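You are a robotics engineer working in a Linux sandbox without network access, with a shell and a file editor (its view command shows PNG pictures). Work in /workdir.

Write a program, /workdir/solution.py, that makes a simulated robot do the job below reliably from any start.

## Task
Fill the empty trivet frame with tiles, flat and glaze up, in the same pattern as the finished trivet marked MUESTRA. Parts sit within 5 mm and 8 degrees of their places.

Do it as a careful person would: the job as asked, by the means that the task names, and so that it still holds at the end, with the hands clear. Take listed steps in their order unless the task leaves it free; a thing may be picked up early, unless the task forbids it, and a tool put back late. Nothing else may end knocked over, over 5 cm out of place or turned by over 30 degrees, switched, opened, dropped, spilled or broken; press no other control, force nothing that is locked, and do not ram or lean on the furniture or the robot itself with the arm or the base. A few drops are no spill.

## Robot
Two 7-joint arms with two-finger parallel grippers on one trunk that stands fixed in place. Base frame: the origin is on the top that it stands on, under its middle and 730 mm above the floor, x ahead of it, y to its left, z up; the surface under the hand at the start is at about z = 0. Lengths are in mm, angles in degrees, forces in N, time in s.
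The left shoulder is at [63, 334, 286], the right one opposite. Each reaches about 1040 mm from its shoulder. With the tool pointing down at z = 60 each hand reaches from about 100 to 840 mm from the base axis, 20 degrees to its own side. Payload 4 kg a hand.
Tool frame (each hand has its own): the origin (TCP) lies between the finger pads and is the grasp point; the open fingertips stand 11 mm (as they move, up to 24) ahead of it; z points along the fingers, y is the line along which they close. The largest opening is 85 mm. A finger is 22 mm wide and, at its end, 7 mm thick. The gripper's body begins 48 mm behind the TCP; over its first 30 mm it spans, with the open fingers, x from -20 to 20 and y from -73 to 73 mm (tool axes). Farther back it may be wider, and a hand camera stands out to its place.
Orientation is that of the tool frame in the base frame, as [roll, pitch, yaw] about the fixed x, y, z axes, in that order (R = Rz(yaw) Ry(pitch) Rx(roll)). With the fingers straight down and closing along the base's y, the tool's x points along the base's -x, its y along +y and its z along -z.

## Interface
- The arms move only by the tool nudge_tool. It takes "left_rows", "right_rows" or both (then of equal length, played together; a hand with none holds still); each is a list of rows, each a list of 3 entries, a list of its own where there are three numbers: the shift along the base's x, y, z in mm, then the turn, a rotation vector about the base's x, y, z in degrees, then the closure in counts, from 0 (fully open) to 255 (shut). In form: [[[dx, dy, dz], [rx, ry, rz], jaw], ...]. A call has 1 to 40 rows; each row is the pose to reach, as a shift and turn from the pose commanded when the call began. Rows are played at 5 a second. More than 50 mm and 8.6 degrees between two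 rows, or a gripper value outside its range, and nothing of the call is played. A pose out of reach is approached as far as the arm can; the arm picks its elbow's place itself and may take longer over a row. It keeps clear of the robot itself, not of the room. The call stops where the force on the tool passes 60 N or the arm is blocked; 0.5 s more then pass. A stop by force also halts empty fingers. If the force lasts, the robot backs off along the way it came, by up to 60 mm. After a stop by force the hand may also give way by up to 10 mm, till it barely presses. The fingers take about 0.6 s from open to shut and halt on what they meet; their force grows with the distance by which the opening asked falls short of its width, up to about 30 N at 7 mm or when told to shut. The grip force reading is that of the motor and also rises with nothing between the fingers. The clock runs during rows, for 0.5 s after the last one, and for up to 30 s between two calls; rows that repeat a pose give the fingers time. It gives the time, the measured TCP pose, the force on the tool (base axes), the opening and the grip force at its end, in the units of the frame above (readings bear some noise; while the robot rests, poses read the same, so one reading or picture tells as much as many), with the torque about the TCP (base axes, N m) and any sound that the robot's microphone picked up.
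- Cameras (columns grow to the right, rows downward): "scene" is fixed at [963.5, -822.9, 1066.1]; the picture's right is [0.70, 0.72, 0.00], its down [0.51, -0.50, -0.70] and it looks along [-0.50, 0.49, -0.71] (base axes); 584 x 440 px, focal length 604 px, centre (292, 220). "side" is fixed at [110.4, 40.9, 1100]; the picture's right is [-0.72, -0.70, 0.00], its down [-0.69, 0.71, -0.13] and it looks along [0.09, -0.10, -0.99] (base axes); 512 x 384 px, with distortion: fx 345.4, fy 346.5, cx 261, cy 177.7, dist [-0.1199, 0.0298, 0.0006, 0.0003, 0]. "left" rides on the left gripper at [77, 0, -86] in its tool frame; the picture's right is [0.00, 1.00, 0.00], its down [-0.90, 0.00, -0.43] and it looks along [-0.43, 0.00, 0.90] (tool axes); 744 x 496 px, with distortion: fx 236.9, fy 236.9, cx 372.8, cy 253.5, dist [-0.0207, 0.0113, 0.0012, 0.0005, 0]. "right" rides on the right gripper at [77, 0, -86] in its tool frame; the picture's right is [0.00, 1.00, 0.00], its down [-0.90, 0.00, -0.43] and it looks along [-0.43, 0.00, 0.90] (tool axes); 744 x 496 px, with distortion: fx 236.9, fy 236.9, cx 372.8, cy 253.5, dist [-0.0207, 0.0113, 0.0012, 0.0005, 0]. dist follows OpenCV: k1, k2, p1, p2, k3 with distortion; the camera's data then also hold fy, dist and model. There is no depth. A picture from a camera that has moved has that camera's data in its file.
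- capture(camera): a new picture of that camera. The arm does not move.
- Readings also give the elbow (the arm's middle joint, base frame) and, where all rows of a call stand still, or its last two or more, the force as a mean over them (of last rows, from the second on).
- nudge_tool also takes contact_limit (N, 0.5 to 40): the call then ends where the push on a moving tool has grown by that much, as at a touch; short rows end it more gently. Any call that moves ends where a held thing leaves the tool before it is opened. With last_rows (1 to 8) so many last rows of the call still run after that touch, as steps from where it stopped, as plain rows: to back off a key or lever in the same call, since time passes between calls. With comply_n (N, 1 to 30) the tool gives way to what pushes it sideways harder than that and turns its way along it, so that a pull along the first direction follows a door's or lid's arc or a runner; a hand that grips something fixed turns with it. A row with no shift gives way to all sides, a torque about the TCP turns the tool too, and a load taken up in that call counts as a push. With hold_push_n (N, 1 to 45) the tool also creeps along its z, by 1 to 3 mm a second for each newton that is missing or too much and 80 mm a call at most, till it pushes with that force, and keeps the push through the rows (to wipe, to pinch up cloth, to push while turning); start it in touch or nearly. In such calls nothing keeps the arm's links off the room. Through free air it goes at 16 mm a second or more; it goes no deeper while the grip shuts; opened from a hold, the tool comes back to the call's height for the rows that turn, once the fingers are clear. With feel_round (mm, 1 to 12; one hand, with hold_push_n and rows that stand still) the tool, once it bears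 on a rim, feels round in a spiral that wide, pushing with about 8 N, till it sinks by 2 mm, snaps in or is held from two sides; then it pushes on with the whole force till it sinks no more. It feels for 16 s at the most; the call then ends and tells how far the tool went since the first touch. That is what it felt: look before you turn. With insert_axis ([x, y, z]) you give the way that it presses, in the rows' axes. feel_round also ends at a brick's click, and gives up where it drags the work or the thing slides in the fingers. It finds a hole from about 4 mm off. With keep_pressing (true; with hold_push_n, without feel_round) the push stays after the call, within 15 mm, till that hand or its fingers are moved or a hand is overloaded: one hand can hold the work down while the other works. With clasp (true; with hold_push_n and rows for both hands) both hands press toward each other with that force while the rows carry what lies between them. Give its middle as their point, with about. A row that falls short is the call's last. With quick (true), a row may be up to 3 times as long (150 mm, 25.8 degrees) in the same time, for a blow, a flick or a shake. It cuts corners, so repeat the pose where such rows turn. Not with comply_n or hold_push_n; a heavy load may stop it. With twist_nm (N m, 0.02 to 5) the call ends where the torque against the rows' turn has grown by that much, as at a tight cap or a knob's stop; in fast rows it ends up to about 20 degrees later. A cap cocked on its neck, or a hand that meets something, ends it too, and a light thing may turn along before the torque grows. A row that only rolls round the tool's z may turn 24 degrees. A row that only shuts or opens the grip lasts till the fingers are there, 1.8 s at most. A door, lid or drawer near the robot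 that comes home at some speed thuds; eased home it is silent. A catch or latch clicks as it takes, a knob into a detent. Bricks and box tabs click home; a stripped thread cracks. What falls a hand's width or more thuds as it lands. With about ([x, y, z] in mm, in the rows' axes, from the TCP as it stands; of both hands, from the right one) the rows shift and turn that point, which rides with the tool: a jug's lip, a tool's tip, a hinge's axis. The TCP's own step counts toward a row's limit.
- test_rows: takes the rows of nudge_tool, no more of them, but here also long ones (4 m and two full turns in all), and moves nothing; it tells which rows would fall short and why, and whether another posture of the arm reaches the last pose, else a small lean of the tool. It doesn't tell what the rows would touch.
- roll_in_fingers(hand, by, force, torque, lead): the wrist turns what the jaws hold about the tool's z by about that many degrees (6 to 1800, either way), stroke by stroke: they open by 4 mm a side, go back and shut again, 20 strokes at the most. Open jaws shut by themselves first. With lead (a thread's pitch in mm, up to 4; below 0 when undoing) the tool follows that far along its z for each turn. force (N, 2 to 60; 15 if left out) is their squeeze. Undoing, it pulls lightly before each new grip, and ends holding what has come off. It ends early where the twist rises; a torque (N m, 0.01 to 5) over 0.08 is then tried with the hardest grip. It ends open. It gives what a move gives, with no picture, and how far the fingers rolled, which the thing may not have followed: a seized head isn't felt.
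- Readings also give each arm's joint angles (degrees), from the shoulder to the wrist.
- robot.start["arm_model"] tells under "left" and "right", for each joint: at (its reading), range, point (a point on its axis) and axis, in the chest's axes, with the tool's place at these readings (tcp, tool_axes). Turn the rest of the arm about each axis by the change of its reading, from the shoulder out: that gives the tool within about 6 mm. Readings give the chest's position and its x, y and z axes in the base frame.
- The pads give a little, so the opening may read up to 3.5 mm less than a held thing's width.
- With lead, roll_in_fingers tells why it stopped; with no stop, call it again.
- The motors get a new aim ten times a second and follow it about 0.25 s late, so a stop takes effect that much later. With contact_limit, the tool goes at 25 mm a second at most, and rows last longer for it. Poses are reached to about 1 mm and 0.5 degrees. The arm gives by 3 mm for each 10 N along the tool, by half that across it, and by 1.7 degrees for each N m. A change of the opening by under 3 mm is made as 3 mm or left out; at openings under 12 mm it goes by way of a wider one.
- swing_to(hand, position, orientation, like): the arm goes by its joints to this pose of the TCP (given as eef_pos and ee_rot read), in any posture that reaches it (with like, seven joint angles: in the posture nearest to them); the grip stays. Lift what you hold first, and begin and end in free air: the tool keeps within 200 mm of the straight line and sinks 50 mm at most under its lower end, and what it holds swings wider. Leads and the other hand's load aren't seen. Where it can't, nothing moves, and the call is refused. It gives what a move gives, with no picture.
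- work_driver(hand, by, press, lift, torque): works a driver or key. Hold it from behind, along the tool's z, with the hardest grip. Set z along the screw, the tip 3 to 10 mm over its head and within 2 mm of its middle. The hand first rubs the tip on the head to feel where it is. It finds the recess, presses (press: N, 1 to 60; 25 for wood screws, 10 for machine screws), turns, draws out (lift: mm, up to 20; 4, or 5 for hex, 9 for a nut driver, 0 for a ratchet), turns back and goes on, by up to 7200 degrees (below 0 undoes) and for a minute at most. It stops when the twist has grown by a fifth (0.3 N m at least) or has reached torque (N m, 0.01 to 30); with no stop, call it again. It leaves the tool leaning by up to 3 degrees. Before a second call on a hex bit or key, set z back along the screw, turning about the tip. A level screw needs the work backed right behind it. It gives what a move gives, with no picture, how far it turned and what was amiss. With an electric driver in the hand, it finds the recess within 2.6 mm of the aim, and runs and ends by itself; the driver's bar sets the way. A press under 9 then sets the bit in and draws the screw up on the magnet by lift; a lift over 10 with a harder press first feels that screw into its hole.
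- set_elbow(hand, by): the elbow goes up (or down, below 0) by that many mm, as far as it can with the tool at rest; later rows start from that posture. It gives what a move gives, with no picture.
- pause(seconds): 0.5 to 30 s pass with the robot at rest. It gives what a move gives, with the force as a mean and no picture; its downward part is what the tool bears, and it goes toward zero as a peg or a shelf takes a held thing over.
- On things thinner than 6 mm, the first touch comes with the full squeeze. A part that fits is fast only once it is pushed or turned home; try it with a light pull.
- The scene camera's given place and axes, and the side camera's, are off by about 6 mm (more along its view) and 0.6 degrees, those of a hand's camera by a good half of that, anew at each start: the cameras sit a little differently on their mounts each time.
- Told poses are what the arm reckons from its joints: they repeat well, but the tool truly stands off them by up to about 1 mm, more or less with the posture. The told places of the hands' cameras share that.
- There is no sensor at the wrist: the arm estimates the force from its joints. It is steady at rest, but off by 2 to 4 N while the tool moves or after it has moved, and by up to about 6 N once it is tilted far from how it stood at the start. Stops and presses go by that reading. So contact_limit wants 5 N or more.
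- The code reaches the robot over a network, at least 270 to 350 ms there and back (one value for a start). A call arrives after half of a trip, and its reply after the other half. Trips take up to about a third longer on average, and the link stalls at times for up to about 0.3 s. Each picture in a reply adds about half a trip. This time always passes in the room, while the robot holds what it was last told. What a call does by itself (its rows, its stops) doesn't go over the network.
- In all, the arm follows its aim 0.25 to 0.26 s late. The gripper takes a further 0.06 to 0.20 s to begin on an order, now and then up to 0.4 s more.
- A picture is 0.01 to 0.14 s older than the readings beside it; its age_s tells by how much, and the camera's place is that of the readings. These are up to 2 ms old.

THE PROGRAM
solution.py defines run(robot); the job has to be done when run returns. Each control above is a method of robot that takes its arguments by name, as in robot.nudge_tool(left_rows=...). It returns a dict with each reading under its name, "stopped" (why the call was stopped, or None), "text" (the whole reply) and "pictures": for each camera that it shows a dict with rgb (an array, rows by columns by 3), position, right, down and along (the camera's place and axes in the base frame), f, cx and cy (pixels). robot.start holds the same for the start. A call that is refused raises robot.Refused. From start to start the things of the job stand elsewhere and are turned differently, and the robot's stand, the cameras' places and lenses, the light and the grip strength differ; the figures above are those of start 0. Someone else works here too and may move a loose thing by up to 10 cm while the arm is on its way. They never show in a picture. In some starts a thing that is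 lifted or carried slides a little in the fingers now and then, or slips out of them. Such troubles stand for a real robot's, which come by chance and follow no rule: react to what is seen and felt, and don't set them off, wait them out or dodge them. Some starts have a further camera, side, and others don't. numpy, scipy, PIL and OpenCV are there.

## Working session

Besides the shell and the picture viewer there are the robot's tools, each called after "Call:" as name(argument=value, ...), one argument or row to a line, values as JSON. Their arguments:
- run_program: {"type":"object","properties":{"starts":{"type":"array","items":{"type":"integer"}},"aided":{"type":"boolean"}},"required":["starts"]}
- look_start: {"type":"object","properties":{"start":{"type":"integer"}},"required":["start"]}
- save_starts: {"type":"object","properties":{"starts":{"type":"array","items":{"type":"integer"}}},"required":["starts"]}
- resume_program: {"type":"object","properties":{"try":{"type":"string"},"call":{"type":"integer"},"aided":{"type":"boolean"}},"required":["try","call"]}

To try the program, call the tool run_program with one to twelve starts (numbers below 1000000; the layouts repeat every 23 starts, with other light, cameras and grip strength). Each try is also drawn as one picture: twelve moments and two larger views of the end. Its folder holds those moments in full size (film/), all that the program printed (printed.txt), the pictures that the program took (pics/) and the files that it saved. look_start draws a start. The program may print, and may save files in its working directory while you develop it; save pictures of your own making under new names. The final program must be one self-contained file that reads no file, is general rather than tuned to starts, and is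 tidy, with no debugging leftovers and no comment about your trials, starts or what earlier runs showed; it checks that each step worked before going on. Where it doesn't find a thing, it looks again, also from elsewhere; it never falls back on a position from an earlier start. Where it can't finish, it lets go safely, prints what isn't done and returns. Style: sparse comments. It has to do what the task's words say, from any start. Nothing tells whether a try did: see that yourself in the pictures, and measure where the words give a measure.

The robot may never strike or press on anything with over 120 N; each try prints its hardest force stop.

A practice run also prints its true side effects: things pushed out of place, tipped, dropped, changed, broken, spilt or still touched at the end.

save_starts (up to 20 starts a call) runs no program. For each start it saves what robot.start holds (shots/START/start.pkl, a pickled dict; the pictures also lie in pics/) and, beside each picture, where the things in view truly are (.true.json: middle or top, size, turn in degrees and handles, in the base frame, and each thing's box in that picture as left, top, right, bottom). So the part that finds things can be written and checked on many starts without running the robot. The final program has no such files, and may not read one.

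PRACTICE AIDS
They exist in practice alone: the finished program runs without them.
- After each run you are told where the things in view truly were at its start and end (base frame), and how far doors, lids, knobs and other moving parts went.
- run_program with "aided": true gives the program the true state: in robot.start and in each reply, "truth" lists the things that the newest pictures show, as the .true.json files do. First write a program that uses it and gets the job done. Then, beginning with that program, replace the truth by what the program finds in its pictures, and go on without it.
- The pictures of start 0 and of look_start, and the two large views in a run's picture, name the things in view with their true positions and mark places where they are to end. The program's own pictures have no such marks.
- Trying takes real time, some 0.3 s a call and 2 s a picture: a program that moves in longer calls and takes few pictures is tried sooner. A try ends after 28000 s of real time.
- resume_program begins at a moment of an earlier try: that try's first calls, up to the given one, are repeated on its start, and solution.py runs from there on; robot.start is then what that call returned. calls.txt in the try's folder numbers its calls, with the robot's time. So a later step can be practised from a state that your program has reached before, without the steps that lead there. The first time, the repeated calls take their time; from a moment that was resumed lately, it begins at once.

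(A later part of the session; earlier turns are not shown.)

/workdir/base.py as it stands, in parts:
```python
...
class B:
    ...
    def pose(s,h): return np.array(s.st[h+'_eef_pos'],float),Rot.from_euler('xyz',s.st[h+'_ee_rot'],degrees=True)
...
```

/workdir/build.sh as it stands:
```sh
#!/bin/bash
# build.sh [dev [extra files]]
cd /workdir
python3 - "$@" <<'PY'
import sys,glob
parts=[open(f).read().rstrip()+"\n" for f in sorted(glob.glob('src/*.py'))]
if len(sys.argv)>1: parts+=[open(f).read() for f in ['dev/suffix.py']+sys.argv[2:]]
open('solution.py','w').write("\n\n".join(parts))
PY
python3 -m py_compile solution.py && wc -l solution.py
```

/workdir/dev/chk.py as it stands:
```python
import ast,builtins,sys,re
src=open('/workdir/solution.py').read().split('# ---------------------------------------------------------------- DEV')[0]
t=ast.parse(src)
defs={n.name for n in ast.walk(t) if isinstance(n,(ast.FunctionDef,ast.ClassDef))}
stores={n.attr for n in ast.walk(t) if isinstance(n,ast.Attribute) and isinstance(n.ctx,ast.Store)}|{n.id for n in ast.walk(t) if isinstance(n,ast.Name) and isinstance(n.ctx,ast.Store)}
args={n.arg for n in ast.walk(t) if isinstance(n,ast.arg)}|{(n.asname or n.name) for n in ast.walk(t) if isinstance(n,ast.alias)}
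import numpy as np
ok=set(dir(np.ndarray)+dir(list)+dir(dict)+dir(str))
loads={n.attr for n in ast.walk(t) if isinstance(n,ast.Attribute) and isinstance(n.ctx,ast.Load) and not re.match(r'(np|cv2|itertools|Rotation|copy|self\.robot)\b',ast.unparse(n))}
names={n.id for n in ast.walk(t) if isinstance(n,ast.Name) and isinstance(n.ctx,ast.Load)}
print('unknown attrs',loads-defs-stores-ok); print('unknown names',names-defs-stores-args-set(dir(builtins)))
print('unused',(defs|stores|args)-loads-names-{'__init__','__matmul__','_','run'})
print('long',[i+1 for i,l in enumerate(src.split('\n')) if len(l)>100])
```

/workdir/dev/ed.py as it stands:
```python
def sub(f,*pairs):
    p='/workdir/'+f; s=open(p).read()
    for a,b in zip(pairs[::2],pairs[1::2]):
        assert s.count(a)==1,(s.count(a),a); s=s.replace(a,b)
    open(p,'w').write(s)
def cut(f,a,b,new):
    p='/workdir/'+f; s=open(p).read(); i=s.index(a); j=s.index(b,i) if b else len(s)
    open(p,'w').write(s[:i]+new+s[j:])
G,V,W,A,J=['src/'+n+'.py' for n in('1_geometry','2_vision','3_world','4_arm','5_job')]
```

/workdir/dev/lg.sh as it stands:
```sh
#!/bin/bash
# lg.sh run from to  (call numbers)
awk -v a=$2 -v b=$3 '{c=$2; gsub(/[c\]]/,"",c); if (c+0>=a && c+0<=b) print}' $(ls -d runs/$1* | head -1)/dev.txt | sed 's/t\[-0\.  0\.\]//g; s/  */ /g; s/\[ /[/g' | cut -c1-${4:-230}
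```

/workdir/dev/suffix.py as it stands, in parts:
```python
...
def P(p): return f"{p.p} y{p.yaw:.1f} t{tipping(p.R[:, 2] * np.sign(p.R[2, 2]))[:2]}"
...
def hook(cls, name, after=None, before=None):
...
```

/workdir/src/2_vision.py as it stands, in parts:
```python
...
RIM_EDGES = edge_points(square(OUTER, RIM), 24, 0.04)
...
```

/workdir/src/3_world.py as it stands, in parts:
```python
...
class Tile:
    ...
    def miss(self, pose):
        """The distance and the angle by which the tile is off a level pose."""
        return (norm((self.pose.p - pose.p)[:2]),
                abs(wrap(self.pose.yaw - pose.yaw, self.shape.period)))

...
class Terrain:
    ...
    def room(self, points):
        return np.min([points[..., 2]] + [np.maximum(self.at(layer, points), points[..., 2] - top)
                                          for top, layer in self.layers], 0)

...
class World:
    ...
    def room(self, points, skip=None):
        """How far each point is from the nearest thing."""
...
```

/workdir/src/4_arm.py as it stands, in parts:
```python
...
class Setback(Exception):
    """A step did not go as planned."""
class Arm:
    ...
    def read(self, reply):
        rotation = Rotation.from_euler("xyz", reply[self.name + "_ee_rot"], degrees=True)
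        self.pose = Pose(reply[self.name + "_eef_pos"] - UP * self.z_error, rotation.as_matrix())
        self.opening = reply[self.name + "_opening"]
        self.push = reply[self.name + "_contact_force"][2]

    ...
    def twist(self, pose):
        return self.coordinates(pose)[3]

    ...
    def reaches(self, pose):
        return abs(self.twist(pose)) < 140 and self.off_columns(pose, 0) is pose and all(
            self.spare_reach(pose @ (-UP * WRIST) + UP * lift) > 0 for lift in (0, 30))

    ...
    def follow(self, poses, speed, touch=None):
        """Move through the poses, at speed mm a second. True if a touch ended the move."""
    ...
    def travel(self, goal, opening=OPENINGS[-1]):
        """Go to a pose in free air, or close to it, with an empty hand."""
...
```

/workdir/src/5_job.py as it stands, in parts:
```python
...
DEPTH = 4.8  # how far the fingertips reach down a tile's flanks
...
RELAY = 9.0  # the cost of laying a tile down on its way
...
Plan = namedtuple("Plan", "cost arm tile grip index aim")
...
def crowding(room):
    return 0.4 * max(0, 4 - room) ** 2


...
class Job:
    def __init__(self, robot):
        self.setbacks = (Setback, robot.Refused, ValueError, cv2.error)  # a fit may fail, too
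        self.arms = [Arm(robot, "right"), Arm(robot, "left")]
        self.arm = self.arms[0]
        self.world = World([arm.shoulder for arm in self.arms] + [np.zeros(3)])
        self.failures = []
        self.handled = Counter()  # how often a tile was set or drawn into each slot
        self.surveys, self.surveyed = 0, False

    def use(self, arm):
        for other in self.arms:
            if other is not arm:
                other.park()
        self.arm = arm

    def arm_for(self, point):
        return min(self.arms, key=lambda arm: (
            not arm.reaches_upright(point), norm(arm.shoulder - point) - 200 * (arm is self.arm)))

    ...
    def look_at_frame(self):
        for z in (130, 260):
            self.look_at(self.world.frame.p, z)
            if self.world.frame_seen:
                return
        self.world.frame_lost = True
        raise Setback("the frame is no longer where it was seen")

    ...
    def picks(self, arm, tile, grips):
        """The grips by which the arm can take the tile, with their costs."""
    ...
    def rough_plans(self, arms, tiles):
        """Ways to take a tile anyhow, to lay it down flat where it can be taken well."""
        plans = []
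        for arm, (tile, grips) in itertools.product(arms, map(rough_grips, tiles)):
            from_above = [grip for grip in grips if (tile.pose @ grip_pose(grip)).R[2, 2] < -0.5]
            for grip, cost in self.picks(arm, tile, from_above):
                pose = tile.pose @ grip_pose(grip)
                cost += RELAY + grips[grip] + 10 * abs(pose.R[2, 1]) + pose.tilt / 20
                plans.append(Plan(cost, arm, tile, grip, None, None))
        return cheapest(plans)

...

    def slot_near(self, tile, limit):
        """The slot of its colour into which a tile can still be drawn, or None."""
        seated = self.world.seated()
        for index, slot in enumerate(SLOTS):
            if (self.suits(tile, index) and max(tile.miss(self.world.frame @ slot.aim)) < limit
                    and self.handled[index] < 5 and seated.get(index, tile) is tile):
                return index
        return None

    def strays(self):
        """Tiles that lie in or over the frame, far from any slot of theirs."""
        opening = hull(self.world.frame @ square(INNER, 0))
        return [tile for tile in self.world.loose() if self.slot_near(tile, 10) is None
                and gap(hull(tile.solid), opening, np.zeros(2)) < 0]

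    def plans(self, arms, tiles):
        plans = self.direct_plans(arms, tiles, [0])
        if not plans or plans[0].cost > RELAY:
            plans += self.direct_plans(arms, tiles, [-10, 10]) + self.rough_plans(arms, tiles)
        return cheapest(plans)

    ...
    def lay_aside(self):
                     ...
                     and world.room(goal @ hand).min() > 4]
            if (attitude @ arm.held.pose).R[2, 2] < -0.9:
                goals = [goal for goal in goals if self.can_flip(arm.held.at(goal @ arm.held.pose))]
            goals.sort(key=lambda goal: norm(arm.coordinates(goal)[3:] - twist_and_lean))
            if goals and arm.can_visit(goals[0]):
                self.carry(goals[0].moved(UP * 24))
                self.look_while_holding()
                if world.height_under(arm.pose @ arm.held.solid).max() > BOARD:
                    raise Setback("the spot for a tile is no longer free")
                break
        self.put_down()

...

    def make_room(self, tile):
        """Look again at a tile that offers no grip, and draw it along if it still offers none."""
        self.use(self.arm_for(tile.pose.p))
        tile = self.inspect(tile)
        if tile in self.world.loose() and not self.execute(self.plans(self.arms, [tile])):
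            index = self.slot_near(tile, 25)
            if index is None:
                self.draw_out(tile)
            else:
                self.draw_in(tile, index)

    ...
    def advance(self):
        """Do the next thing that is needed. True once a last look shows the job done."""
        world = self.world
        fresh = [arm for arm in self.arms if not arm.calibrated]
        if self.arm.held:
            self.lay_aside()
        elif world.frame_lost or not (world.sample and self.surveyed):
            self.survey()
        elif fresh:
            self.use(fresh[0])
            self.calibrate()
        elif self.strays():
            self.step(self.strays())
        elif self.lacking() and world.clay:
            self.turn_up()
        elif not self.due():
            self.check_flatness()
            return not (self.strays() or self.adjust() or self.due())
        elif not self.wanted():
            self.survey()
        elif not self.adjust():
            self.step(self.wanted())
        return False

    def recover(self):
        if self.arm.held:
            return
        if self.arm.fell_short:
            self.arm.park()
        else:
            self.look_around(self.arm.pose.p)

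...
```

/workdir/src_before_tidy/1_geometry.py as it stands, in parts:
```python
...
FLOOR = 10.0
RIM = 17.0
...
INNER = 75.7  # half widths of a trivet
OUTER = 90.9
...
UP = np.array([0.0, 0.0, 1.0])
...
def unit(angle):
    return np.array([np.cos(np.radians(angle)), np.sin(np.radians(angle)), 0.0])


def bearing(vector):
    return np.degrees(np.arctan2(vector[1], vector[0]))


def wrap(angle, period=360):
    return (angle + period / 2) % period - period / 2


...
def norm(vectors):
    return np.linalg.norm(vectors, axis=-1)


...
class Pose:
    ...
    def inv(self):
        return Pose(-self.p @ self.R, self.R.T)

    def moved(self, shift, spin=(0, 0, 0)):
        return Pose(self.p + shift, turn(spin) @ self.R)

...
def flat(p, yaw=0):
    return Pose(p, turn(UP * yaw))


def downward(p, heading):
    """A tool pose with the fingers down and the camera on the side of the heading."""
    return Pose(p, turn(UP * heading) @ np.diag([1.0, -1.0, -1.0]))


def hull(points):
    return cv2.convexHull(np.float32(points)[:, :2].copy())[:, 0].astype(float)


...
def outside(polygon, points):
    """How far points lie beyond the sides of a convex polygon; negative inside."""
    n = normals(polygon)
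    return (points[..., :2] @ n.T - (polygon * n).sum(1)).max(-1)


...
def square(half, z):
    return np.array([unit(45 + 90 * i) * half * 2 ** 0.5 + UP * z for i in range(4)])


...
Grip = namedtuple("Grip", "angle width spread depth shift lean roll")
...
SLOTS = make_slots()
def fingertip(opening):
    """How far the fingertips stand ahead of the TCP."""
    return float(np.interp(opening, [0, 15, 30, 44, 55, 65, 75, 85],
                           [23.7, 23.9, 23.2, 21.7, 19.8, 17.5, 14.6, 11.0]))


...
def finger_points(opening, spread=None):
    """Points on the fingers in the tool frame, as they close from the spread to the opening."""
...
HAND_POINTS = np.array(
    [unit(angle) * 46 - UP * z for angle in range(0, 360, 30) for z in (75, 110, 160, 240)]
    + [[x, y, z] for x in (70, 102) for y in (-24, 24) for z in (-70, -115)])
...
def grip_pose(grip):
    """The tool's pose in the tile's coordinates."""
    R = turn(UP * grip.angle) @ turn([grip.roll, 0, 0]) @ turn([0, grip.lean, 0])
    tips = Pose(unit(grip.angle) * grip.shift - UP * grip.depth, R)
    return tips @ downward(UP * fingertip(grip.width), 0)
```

```bash
cd /workdir && cp -r src src_v2 && python3 - <<'EOF'
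exec(open('dev/ed.py').read())
sub(J,'''    def slot_near(''','''    def can_fill(self, frame):
        """Whether the hands could reach all empty slots with the frame at this pose."""
        def in_reach(slot):
            grips = [Grip(angle, width, width, DEPTH, 0, lean, 0)
                     for lean in (0, -10, 10) for angle, width in slot.shape.grips[:4]]
            return any(arm.reaches(frame @ slot.aim @ grip_pose(grip))
                       for grip in grips for arm in self.arms)

        seated = self.world.seated()
        return all(index in seated or in_reach(slot) for index, slot in enumerate(SLOTS))

    def slot_near(''',
'''    def make_room(''','''    def draw_frame(self):
        """Hook the fingertips into a corner of the frame and draw it within reach."""
        self.use(self.arm_for(self.world.frame.p))
        self.look_at_frame()
        world, frame, options = self.world, self.world.frame, []
        rim = frame @ (RIM_EDGES[0] - UP * (RIM - 4))
        hand = np.vstack([finger_points(0), HAND_POINTS])
        for corner, angle, length in itertools.product(
                square(INNER - 15, FLOOR + 2), (-40, 0, 40), (30, 45)):
            shift = unit(frame.yaw + bearing(corner) + angle) * length
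            if not self.can_fill(frame.moved(shift / 2)):
                continue
            ahead = world.room((rim + shift)[outside(hull(rim), rim + shift) > 4]).min()
            for arm, yaw in itertools.product(self.arms, range(0, 360, 90)):
                first = frame @ downward(corner + UP * fingertip(0), yaw)
                ends = [first, first.moved(shift)]
                if all(map(arm.reaches, ends)) and world.room(first @ hand).min() > 1:
                    cost = crowding(ahead) + length + abs(angle) / 4 + abs(arm.twist(first)) / 20
                    options.append((cost + 5 * (arm is not self.arm), arm, *ends))
        if not options:
            raise Setback("a slot of the frame is out of reach")
        _, arm, first, last = min(options, key=lambda option: option[0])
        self.use(arm)
        arm.travel(first.moved(UP * 45), opening=0)
        if arm.follow([first], 25, touch=12):
            raise Setback("the fingers met something on their way down")
        arm.follow([last, last.moved((first.p - last.p) / 10)], 15, touch=15)
        self.look_at_frame()

    def make_room(''',
'''        elif self.strays():
''','''        elif not self.can_fill(world.frame):
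            self.draw_frame()
        elif self.strays():
''')
EOF
cat > /tmp/x.py <<'EOF'
_work = Job.work
def work(job):
    w = job.world
    while not (job.surveyed and all(a.calibrated for a in job.arms)):
        try: job.advance()
        except Setback as e: print(e); job.recover()
    arm = job.arms[1]; job.use(arm)
    clear = lambda F: norm(np.maximum(np.abs(F.inv() @ [60, -330, 0])[:2] - OUTER, 0))
    for _ in range(5):
        job.look_at_frame(); F = w.frame
        print("frame", P(F), "clear %.0f" % clear(F), job.can_fill(F))
        if not job.can_fill(F) or clear(F) < 54: break
        F = flat(F.p, wrap(F.yaw, 90))
        L = next(l for l in range(100) if clear(F.moved(-F.R[:, 0] * l)) < 51 or l == 99)
        first = F @ downward(np.array([OUTER + 12, 0, 6]) + UP * fingertip(0), -90)
        arm.travel(first.moved(UP * 45), opening=0); arm.follow([first], 25, touch=12)
        arm.follow([first.moved(-F.R[:, 0] * (L + 5)), first.moved(-F.R[:, 0] * L)], 15, touch=15)
        try: job.look_at_frame()
        except Setback: job.recover()
    return _work(job)
Job.work = work
hook(Job, "draw_frame", lambda s, r: print("drawn", P(s.world.frame)))
EOF
./build.sh && python3 dev/chk.py; ./build.sh dev /tmp/x.py
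```

```text
1891 solution.py
unknown attrs {'_replace', 'elements', 'Refused', 'as_matrix', 'support'}
unknown names {'setback'}
unused set()
long []
1986 solution.py
```

Call:
run_program(
  starts=[114,122],
)

```text
start 114: the program ran to its end; ended at 1102 s after 640 calls; force stops 0; side effects: none; picture: runs/032_start114/film.png
truly, at the start (base frame, mm): empty trivet frame middle [244.0, -197.0, 9.0], turned 10.0 degrees; green diamond tile middle [303.0, 75.0, 15.0], turned -173.0 degrees; yellow diamond tile middle [337.0, -574.0, 15.0], turned -98.0 degrees; green diamond tile middle [427.0, -582.0, 15.0], turned 35.0 degrees; yellow diamond tile middle [351.0, -7.0, 15.0], turned -96.0 degrees; green diamond tile middle [303.0, 158.0, 15.0], turned -24.0 degrees; yellow diamond tile middle [214.0, -595.0, 13.0], turned 70.0 degrees; green diamond tile middle [443.0, -413.0, 15.0], turned -173.0 degrees; yellow diamond tile middle [285.0, -30.0, 15.0], turned -103.0 degrees; blue square tile middle [225.0, 113.0, 15.0], turned -87.0 degrees; blue square tile middle [212.0, 7.0, 15.0], turned -74.0 degrees; blue square tile middle [195.0, -447.0, 15.0], turned -179.0 degrees; blue square tile middle [462.0, -499.0, 14.0], turned -123.0 degrees; black diamond tile middle [423.0, -9.0, 15.0], turned -98.0 degrees; star tile board middle [316.0, 61.0, 4.0], turned -91.0 degrees; finished trivet middle [489.0, -207.0, 28.0], turned -93.0 degrees
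truly, at the end (base frame, mm): empty trivet frame middle [181.0, -208.0, 9.0], turned 11.0 degrees; green diamond tile middle [158.0, -173.0, 17.0], turned 124.0 degrees; yellow diamond tile middle [173.0, -247.0, 17.0], turned 78.0 degrees; green diamond tile middle [145.0, -230.0, 17.0], turned -146.0 degrees; yellow diamond tile middle [220.0, -216.0, 17.0], turned -11.0 degrees; green diamond tile middle [204.0, -244.0, 17.0], turned -57.0 degrees; yellow diamond tile middle [140.0, -198.0, 17.0], turned 169.0 degrees; green diamond tile middle [216.0, -185.0, 17.0], turned -146.0 degrees; yellow diamond tile middle [189.0, -168.0, 17.0], turned -102.0 degrees; blue square tile middle [117.0, -165.0, 17.0], turned -79.0 degrees; blue square tile middle [223.0, -145.0, 17.0], turned -79.0 degrees; blue square tile middle [244.0, -251.0, 17.0], turned -169.0 degrees; blue square tile middle [138.0, -271.0, 17.0], turned -79.0 degrees; cut tile board middle [315.0, -455.0, 4.0], turned -90.0 degrees; black diamond tile middle [279.0, -387.0, 15.0], turned -96.0 degrees; orange t-shirt middle [426.0, 358.0, 37.0], its own corners (two of the hem, then the upper outer ends) [[359.0, 356.0, 8.0], [415.0, 360.0, 8.0], [459.0, 263.0, 7.0], [372.0, 435.0, 7.0]], the middle of its top edge [530.0, 347.0, 8.0], 21% lying open
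frame [ 244.1 -197.4    0. ] y10.4 t[-0.  0.] clear 114 True
frame [ 186.7 -206.9    0. ] y10.9 t[-0.  0.] clear 57 True
frame [ 180.5 -208.     0. ] y10.8 t[-0.  0.] clear 51 True
Done
t [1101.8, 640] cpu 58 worst [2.7 1. ]

start 122: the program ran to its end; ended at 1240 s after 747 calls; force stops 0; side effects: none; picture: runs/032_start122/film.png
truly, at the start (base frame, mm): empty trivet frame middle [231.0, -190.0, 9.0], turned -80.0 degrees; green diamond tile middle [170.0, 14.0, 13.0], turned 98.0 degrees; yellow diamond tile middle [351.0, -387.0, 15.0], turned -89.0 degrees; green diamond tile middle [432.0, -333.0, 15.0], turned 178.0 degrees; yellow diamond tile middle [351.0, -3.0, 15.0], turned -95.0 degrees; green diamond tile middle [363.0, 159.0, 15.0], turned 78.0 degrees; yellow diamond tile middle [190.0, -572.0, 15.0], turned 142.0 degrees; green diamond tile middle [304.0, -464.0, 15.0], turned 8.0 degrees; yellow diamond tile middle [248.0, 15.0, 15.0], turned 21.0 degrees; blue square tile middle [254.0, 107.0, 15.0], turned -43.0 degrees; blue square tile middle [437.0, 102.0, 15.0], turned -15.0 degrees; blue square tile middle [122.0, -477.0, 7.0], turned 150.0 degrees; blue square tile middle [334.0, -591.0, 14.0], turned -142.0 degrees; black diamond tile middle [423.0, -3.0, 15.0], turned -97.0 degrees; star tile board middle [315.0, 65.0, 4.0], turned -90.0 degrees; cut tile board middle [315.0, -455.0, 4.0], turned -90.0 degrees
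truly, at the end (base frame, mm): empty trivet frame middle [179.0, -199.0, 9.0], turned -80.0 degrees; green diamond tile middle [143.0, -221.0, 17.0], turned -147.0 degrees; yellow diamond tile middle [169.0, -238.0, 17.0], turned 78.0 degrees; green diamond tile middle [202.0, -235.0, 17.0], turned 123.0 degrees; yellow diamond tile middle [189.0, -159.0, 17.0], turned -104.0 degrees; green diamond tile middle [214.0, -177.0, 17.0], turned 32.0 degrees; yellow diamond tile middle [139.0, -188.0, 17.0], turned -13.0 degrees; green diamond tile middle [157.0, -163.0, 17.0], turned 122.0 degrees; yellow diamond tile middle [218.0, -208.0, 17.0], turned -13.0 degrees; blue square tile middle [116.0, -154.0, 17.0], turned -80.0 degrees; blue square tile middle [241.0, -243.0, 17.0], turned -80.0 degrees; blue square tile middle [135.0, -261.0, 17.0], turned 10.0 degrees; blue square tile middle [223.0, -136.0, 17.0], turned -80.0 degrees; cut tile board middle [315.0, -455.0, 4.0], turned -90.0 degrees; black diamond tile middle [279.0, -387.0, 15.0], turned -96.0 degrees; orange t-shirt middle [427.0, 358.0, 37.0], its own corners (two of the hem, then the upper outer ends) [[359.0, 356.0, 8.0], [415.0, 360.0, 8.0], [459.0, 263.0, 7.0], [372.0, 435.0, 7.0]], the middle of its top edge [530.0, 347.0, 8.0], 21% lying open
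frame [ 230.5 -190.6    0. ] y9.5 t[-0.  0.] clear 102 True
frame [ 206.5 -194.4    0. ] y9.5 t[-0.  0.] clear 78 True
frame [ 179.1 -198.9    0. ] y9.5 t[-0.  0.] clear 52 True
Trying again: the fingers did not close on the tile's flanks
Done
t [1239.4, 747] cpu 74 worst [2.4 0.9]
```

```bash
cd /workdir && grep "TAKE\|SLIDE\|SETBACK" runs/032_start122/dev.txt | sed 's/t\[-0\.  0\.\]//g; s/  */ /g; s/\[ /[/g' | cut -c1-130 | head -24; grep -c TEST runs/032_start1{14,22}/dev.txt; for r in runs/03[12]* runs/025*; do echo -n "$(grep -c 'slot None' $r/dev.txt) "; done
```

```text
[159 c84] TAKE left blue [254. 106.9 22. ] y-87.6 [45. 42.8 54.8 4.8 0. 0. 0. ] slot 3 cost 2.5
[194 c106] TAKE left blue [437.1 101.8 22. ] y-149.8 [135. 42.8 54.8 4.8 0. 0. 0. ] slot 9 cost 3.4
[228 c127] TAKE left blue [122.2 -477.3 14. ] y-75.6 [-45. 42.8 56.8 7. 0. -24. 0. ] slot None cost 13.7
[240 c133] SETBACK take the fingers did not close on the tile's flanks
[260 c143] TAKE right blue [334.1 -592.7 21.3] y-6.2 t[15. -0.3] [-45. 42.8 56.8 7. 0. -12. 0. ] slot None cost 12.6
[285 c160] TAKE right blue [329.7 -555.2 22. ] y5.1 [-45. 42.8 54.8 4.8 0. 0. 0. ] slot 0 cost 5.9
[318 c179] TAKE right blue [35.3 -524. 14. ] y-169.3 [135. 42.8 56.8 7. 0. 24. 0. ] slot None cost 13.7
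[348 c196] TAKE right blue [330. -180.8 14. ] y-55.2 [45. 42.8 56.8 9. 0. 0. 0. ] slot None cost 9.6
[372 c213] TAKE right blue [329.6 -180. 14. ] y-45.0 [45. 42.8 56.8 9. 0. 0. 0. ] slot None cost 10.0
[398 c230] TAKE right blue [330.4 -180.4 14. ] y-44.9 [135. 42.8 56.8 9. 0. 0. 0. ] slot None cost 10.9
[424 c247] TAKE right blue [329.9 -180.4 14. ] y-35.2 [45. 42.8 56.8 9. 0. 0. 0. ] slot None cost 11.0
[448 c264] TAKE right blue [330.3 -179.7 14. ] y-24.7 [45. 42.8 56.8 9. 0. 0. 0. ] slot None cost 11.4
[474 c281] TAKE right blue [330.6 -179.8 14. ] y-24.8 [135. 42.8 56.8 9. 0. 0. 0. ] slot None cost 12.7
[502 c300] TAKE right blue [330.4 -179.8 14. ] y-14.9 [45. 42.8 56.8 9. 0. 0. 0. ] slot None cost 12.4
[528 c319] TAKE right blue [330.3 -180.2 14. ] y-5.1 [45. 42.8 56.8 9. 0. 0. 0. ] slot None cost 12.9
[554 c336] TAKE right blue [330.9 -194.9 14. ] y-5.5 [-45. 42.8 56.8 9. 0. 0. 0. ] slot None cost 14.2
[580 c355] TAKE right blue [330.8 -194.6 14. ] y-14.7 [-45. 42.8 56.8 9. 0. 0. 0. ] slot None cost 14.8
[611 c374] TAKE right blue [330.5 -179.7 14. ] y-14.8 [135. 42.8 56.8 9. 0. 0. 0. ] slot None cost 15.5
[639 c392] TAKE right blue [330.1 -180. 14. ] y-15.1 [45. 42.8 56.8 7. 0. 12. 0. ] slot None cost 16.5
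[665 c409] TAKE right blue [330.5 -180.5 14. ] y-25.0 [-45. 42.8 56.8 9. 0. 0. 0. ] slot None cost 16.6
[703 c429] TAKE left blue [330. -179.7 14. ] y-14.7 [-45. 42.8 56.8 9. 0. 0. 0. ] slot None cost 15.9
[729 c448] TAKE left blue [330. -180.2 14. ] y-15.4 [-45. 42.8 54.8 3.8 0. 10. 0. ] slot 6 cost 16.7
[762 c469] TAKE left green [363.1 158.3 22. ] y-102.0 [22.5 29.9 41.9 4.8 5. 0. 0. ] slot 1 cost 3.6
[798 c490] TAKE left green [432. -333.4 22. ] y-1.9 [-22.5 29.9 43.9 7. 0. -12. 0. ] slot None cost 11.2
runs/032_start114/dev.txt:0
runs/032_start122/dev.txt:0
3 4 5 4 4 6 5 3 4 5 3 4 16 22 8 2 4 1 2 4 3 4 3 6 5 3 
```

```bash
cd /workdir && python3 - <<'EOF'
exec(open('dev/ed.py').read())
sub(J,'''        self.failures = []
''','''        self.failures = []
        self.spots = []  # where tiles were laid aside
''','''            for grip, cost in self.picks(arm, tile, from_above):
                pose = tile.pose @ grip_pose(grip)
                cost += RELAY + grips[grip] + 10 * abs(pose.R[2, 1]) + pose.tilt / 20
                plans.append(Plan(cost, arm, tile, grip, None, None))
''','''            again = tile.level and any(tile.miss(Pose(spot))[0] < 12 for spot in self.spots)
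            for grip, cost in self.picks(arm, tile, from_above):
                pose = tile.pose @ grip_pose(grip)
                cost += RELAY + grips[grip] + 10 * abs(pose.R[2, 1]) + pose.tilt / 20
                plans.append(Plan(cost + 15 * again, arm, tile, grip, None, None))
''','''                    raise Setback("the spot for a tile is no longer free")
''','''                    raise Setback("the spot for a tile is no longer free")
                self.spots.append(spot)
''')
EOF
cat > /tmp/x.py <<'EOF'
_work = Job.work
def work(job):
    w = job.world
    while not (job.surveyed and all(a.calibrated for a in job.arms)):
        try: job.advance()
        except Setback as e: print(e); job.recover()
    arm = job.arms[1]; job.use(arm)
    clear = lambda F: norm(np.maximum(np.abs(F.inv() @ [60, -330, 0])[:2] - OUTER, 0))
    for _ in range(7):
        job.look_at_frame(); F = w.frame
        print("frame", P(F), "clear %.0f" % clear(F), job.can_fill(F))
        if not job.can_fill(F) or clear(F) < 54: break
        side = F.p[0] < 150
        F = flat(F.p, wrap(F.yaw, 90) + 90 * side)
        L = next(l for l in range(100) if clear(F.moved(-F.R[:, 0] * l)) < 51 or l == 99 or (not side and F.p[0] - l < 140))
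        first = F @ downward(np.array([OUTER + 12, 0, 6]) + UP * fingertip(0), -90)
        arm.travel(first.moved(UP * 45), opening=0); arm.follow([first], 25, touch=12)
        arm.follow([first.moved(-F.R[:, 0] * (L + 5)), first.moved(-F.R[:, 0] * L)], 15, touch=25)
        try: job.look_at_frame()
        except Setback: job.recover()
    return _work(job)
Job.work = work
hook(Job, "draw_frame", lambda s, r: print("drawn", P(s.world.frame)))
EOF
grep "play" runs/032_start122/dev.txt | grep -i "touch\|contact\|push" | head -3 | cut -c1-250; ./build.sh dev /tmp/x.py
```

```text
1990 solution.py
```

```bash
cd /workdir && dev/lg.sh 032_start122 62 76 170 | grep -v hold
```

```text
[125 c62] play l 17 [224.4 -172.9 200. ] e [0.2 0.1 0.7] [-0.2 0. -0.1] F -1.0 op 84.8 J3/7 [-12.4, -5.6] 
[125 c63] CALIB left z 0.00 [76.4 1.9 -91.3] [-25.54, -0.09, 90.03]
[127 c64] play l 2 [224.4 -172.9 130. ] e [-0.4 -0.4 0.8] [-0.2 0. -0.1] F 0.4 op 84.8 J3/7 [-11.8, -6.7] 
[127 c65] view 20 frame [230.5 -190.6 0. ] y9.5 n 14 seated 0
[130 c66] play l 4 [332. -173.7 74.7] e [-0.1 0.6 0.2] [-0.1 0.1 -0.2] F 0.8 op 0.0 J3/7 [-13.2, 10.7] 
[133 c67] play l 10 [332. -173.7 29.7] e [0.5 -0. 0.5] [-0.1 0.1 -0.1] F 2.0 op 0.0 J3/7 [-12.4, 10.1] 
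[136 c68] play l 22 [279.7 -182.4 29.7] e [29.6 5. 3.6] [-0.3 -0.2 0. ] F -0.9 op 0.0 J3/7 [-12.1, 7.4] stopped in row 12 (left hand): the force on the tool changed by as
[138 c69] play l 4 [309.3 -177.4 100. ] e [0. 0.2 0.2] [0. 0. 0.] F -0.1 op 0.0 J3/7 [-13.4, 8.3] 
[139 c70] play l 3 [230. -170.6 130. ] e [-0.1 -0.1 0.8] [-0.1 -0.2 0.3] F -0.6 op 84.8 J3/7 [-16.0, 7.2] 
[139 c71] view 21 frame [206.5 -194.4 0. ] y9.5 n 14 seated 0
[141 c72] play l 1 [207.1 -174.4 130. ] e [-0.1 0.5 -0.2] [-0. -0. -0.1] F 0.6 op 84.8 J3/7 [-17.1, 7.7] 
[141 c73] view 22 frame [206.5 -194.4 0. ] y9.5 n 14 seated 0
[144 c74] play l 4 [308. -177.4 74.7] e [0.8 0.7 0.2] [0.1 0. 0. ] F -0.2 op 0.0 J3/7 [-13.3, 7.9] 
[146 c75] play l 10 [308. -177.4 29.7] e [0.8 0.2 -0.1] [0.1 -0.1 0. ] F 0.4 op 0.0 J3/7 [-12.5, 7.2] 
[150 c76] play l 14 [279.4 -182.2 29.7] e [1.5 -1.1 3.3] [-0.2 -0.2 -0.1] F 3.8 op 0.0 J3/7 [-12.3, 4.2] 
```

Call:
run_program(
  starts=[105,122],
)

```text
start 105: the program ran to its end; ended at 307 s after 191 calls; force stops 0; side effects: none; picture: runs/033_start105/film.png
truly, at the start (base frame, mm): empty trivet frame middle [225.0, -132.0, 9.0], turned -1.0 degrees; green diamond tile middle [166.0, 46.0, 13.0], turned 3.0 degrees; yellow diamond tile middle [380.0, -335.0, 15.0], turned -101.0 degrees; green diamond tile middle [365.0, -423.0, 15.0], turned 16.0 degrees; yellow diamond tile middle [336.0, 181.0, 15.0], turned -119.0 degrees; green diamond tile middle [425.0, 230.0, 15.0], turned -176.0 degrees; yellow diamond tile middle [222.0, -539.0, 13.0], turned -91.0 degrees; green diamond tile middle [326.0, -513.0, 15.0], turned -51.0 degrees; yellow diamond tile middle [333.0, 67.0, 15.0], turned -122.0 degrees; blue square tile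 middle [254.0, 136.0, 15.0], turned -164.0 degrees; blue square tile middle [441.0, 153.0, 15.0], turned 141.0 degrees; blue square tile middle [260.0, -424.0, 15.0], turned -162.0 degrees; blue square tile middle [444.0, -520.0, 15.0], turned -162.0 degrees; black diamond tile middle [423.0, 47.0, 15.0], turned -97.0 degrees; finished trivet middle [484.0, -138.0, 28.0], turned -80.0 degrees; cut tile board middle [324.0, -420.0, 4.0], turned -103.0 degrees
truly, at the end (base frame, mm): empty trivet frame middle [128.0, -194.0, 9.0], turned -4.0 degrees; green diamond tile middle [166.0, 46.0, 13.0], turned 3.0 degrees; yellow diamond tile middle [381.0, -336.0, 15.0], turned -101.0 degrees; green diamond tile middle [365.0, -424.0, 15.0], turned 16.0 degrees; yellow diamond tile middle [336.0, 181.0, 15.0], turned -119.0 degrees; green diamond tile middle [425.0, 230.0, 15.0], turned -176.0 degrees; yellow diamond tile middle [222.0, -539.0, 13.0], turned -91.0 degrees; green diamond tile middle [326.0, -514.0, 15.0], turned -52.0 degrees; yellow diamond tile middle [333.0, 67.0, 15.0], turned -122.0 degrees; blue square tile middle [254.0, 136.0, 15.0], turned -164.0 degrees; blue square tile middle [441.0, 153.0, 15.0], turned 141.0 degrees; blue square tile middle [260.0, -424.0, 15.0], turned -162.0 degrees; blue square tile middle [444.0, -521.0, 15.0], turned -162.0 degrees; cut tile board middle [325.0, -420.0, 4.0], turned -104.0 degrees; orange t-shirt middle [427.0, 408.0, 37.0], its own corners (two of the hem, then the upper outer ends) [[359.0, 406.0, 8.0], [415.0, 410.0, 8.0], [459.0, 313.0, 7.0], [372.0, 485.0, 7.0]], the middle of its top edge [530.0, 397.0, 8.0], 21% lying open; black diamond tile middle [306.0, -346.0, 15.0], turned -110.0 degrees
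the fingers met something on their way down
frame [ 133.3 -147.7    0. ] y-4.2 t[-0.  0.] clear 96 True
frame [ 128.8 -194.6    0. ] y-4.5 t[-0.  0.] clear 50 False
Trying again: a slot of the frame is out of reach
Trying again: a slot of the frame is out of reach
Trying again: a slot of the frame is out of reach
Trying again: a slot of the frame is out of reach
Trying again: a slot of the frame is out of reach
Trying again: a slot of the frame is out of reach
Trying again: a slot of the frame is out of reach
Trying again: a slot of the frame is out of reach
Trying again: a slot of the frame is out of reach
Trying again: a slot of the frame is out of reach
Trying again: a slot of the frame is out of reach
Trying again: a slot of the frame is out of reach
Trying again: a slot of the frame is out of reach
Trying again: a slot of the frame is out of reach
Trying again: a slot of the frame is out of reach
Trying again: a slot of the frame is out of reach
Trying again: a slot of the frame is out of reach
Trying again: a slot of the frame is out of reach
Trying again: a slot of the frame is out of reach
Trying again: a slot of the frame is out of reach
Trying again: a slot of the frame is out of reach
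Trying again: a slot of the frame is out of reach
Trying again: a slot of the frame is out of reach
Trying again: a slot of the frame is out of reach
('NOT DONE', [])

start 122: the program ran to its end; ended at 877 s after 501 calls; force stops 0; side effects: none; picture: runs/033_start122/film.png
truly, at the start (base frame, mm): empty trivet frame middle [231.0, -190.0, 9.0], turned -80.0 degrees; green diamond tile middle [170.0, 14.0, 13.0], turned 98.0 degrees; yellow diamond tile middle [351.0, -387.0, 15.0], turned -89.0 degrees; green diamond tile middle [432.0, -333.0, 15.0], turned 178.0 degrees; yellow diamond tile middle [351.0, -3.0, 15.0], turned -95.0 degrees; green diamond tile middle [363.0, 159.0, 15.0], turned 78.0 degrees; yellow diamond tile middle [190.0, -572.0, 15.0], turned 142.0 degrees; green diamond tile middle [304.0, -464.0, 15.0], turned 8.0 degrees; yellow diamond tile middle [248.0, 15.0, 15.0], turned 21.0 degrees; blue square tile middle [254.0, 107.0, 15.0], turned -43.0 degrees; blue square tile middle [437.0, 102.0, 15.0], turned -15.0 degrees; blue square tile middle [122.0, -477.0, 7.0], turned 150.0 degrees; blue square tile middle [334.0, -591.0, 14.0], turned -142.0 degrees; black diamond tile middle [423.0, -3.0, 15.0], turned -97.0 degrees; star tile board middle [315.0, 65.0, 4.0], turned -90.0 degrees; cut tile board middle [315.0, -455.0, 4.0], turned -90.0 degrees
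truly, at the end (base frame, mm): empty trivet frame middle [180.0, -199.0, 9.0], turned -80.0 degrees; green diamond tile middle [145.0, -221.0, 17.0], turned -147.0 degrees; yellow diamond tile middle [171.0, -239.0, 17.0], turned -103.0 degrees; green diamond tile middle [203.0, -235.0, 17.0], turned 123.0 degrees; yellow diamond tile middle [189.0, -159.0, 17.0], turned -103.0 degrees; green diamond tile middle [216.0, -177.0, 17.0], turned 33.0 degrees; yellow diamond tile middle [140.0, -189.0, 17.0], turned 168.0 degrees; green diamond tile middle [159.0, -163.0, 17.0], turned 122.0 degrees; yellow diamond tile middle [218.0, -208.0, 17.0], turned -12.0 degrees; blue square tile middle [118.0, -155.0, 17.0], turned -80.0 degrees; blue square tile middle [243.0, -242.0, 17.0], turned -80.0 degrees; blue square tile middle [223.0, -136.0, 17.0], turned -80.0 degrees; blue square tile middle [136.0, -261.0, 17.0], turned 11.0 degrees; cut tile board middle [315.0, -455.0, 4.0], turned -90.0 degrees; black diamond tile middle [279.0, -387.0, 15.0], turned -96.0 degrees; orange t-shirt middle [427.0, 358.0, 37.0], its own corners (two of the hem, then the upper outer ends) [[359.0, 356.0, 8.0], [415.0, 360.0, 8.0], [459.0, 263.0, 7.0], [372.0, 435.0, 7.0]], the middle of its top edge [530.0, 347.0, 8.0], 21% lying open
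frame [ 230.5 -190.4    0. ] y9.5 t[-0.  0.] clear 102 True
frame [ 181.  -199.2    0. ] y9.7 t[-0.  0.] clear 53 True
Done
t [877.1, 501] cpu 34 worst [2.5 0.8]
```

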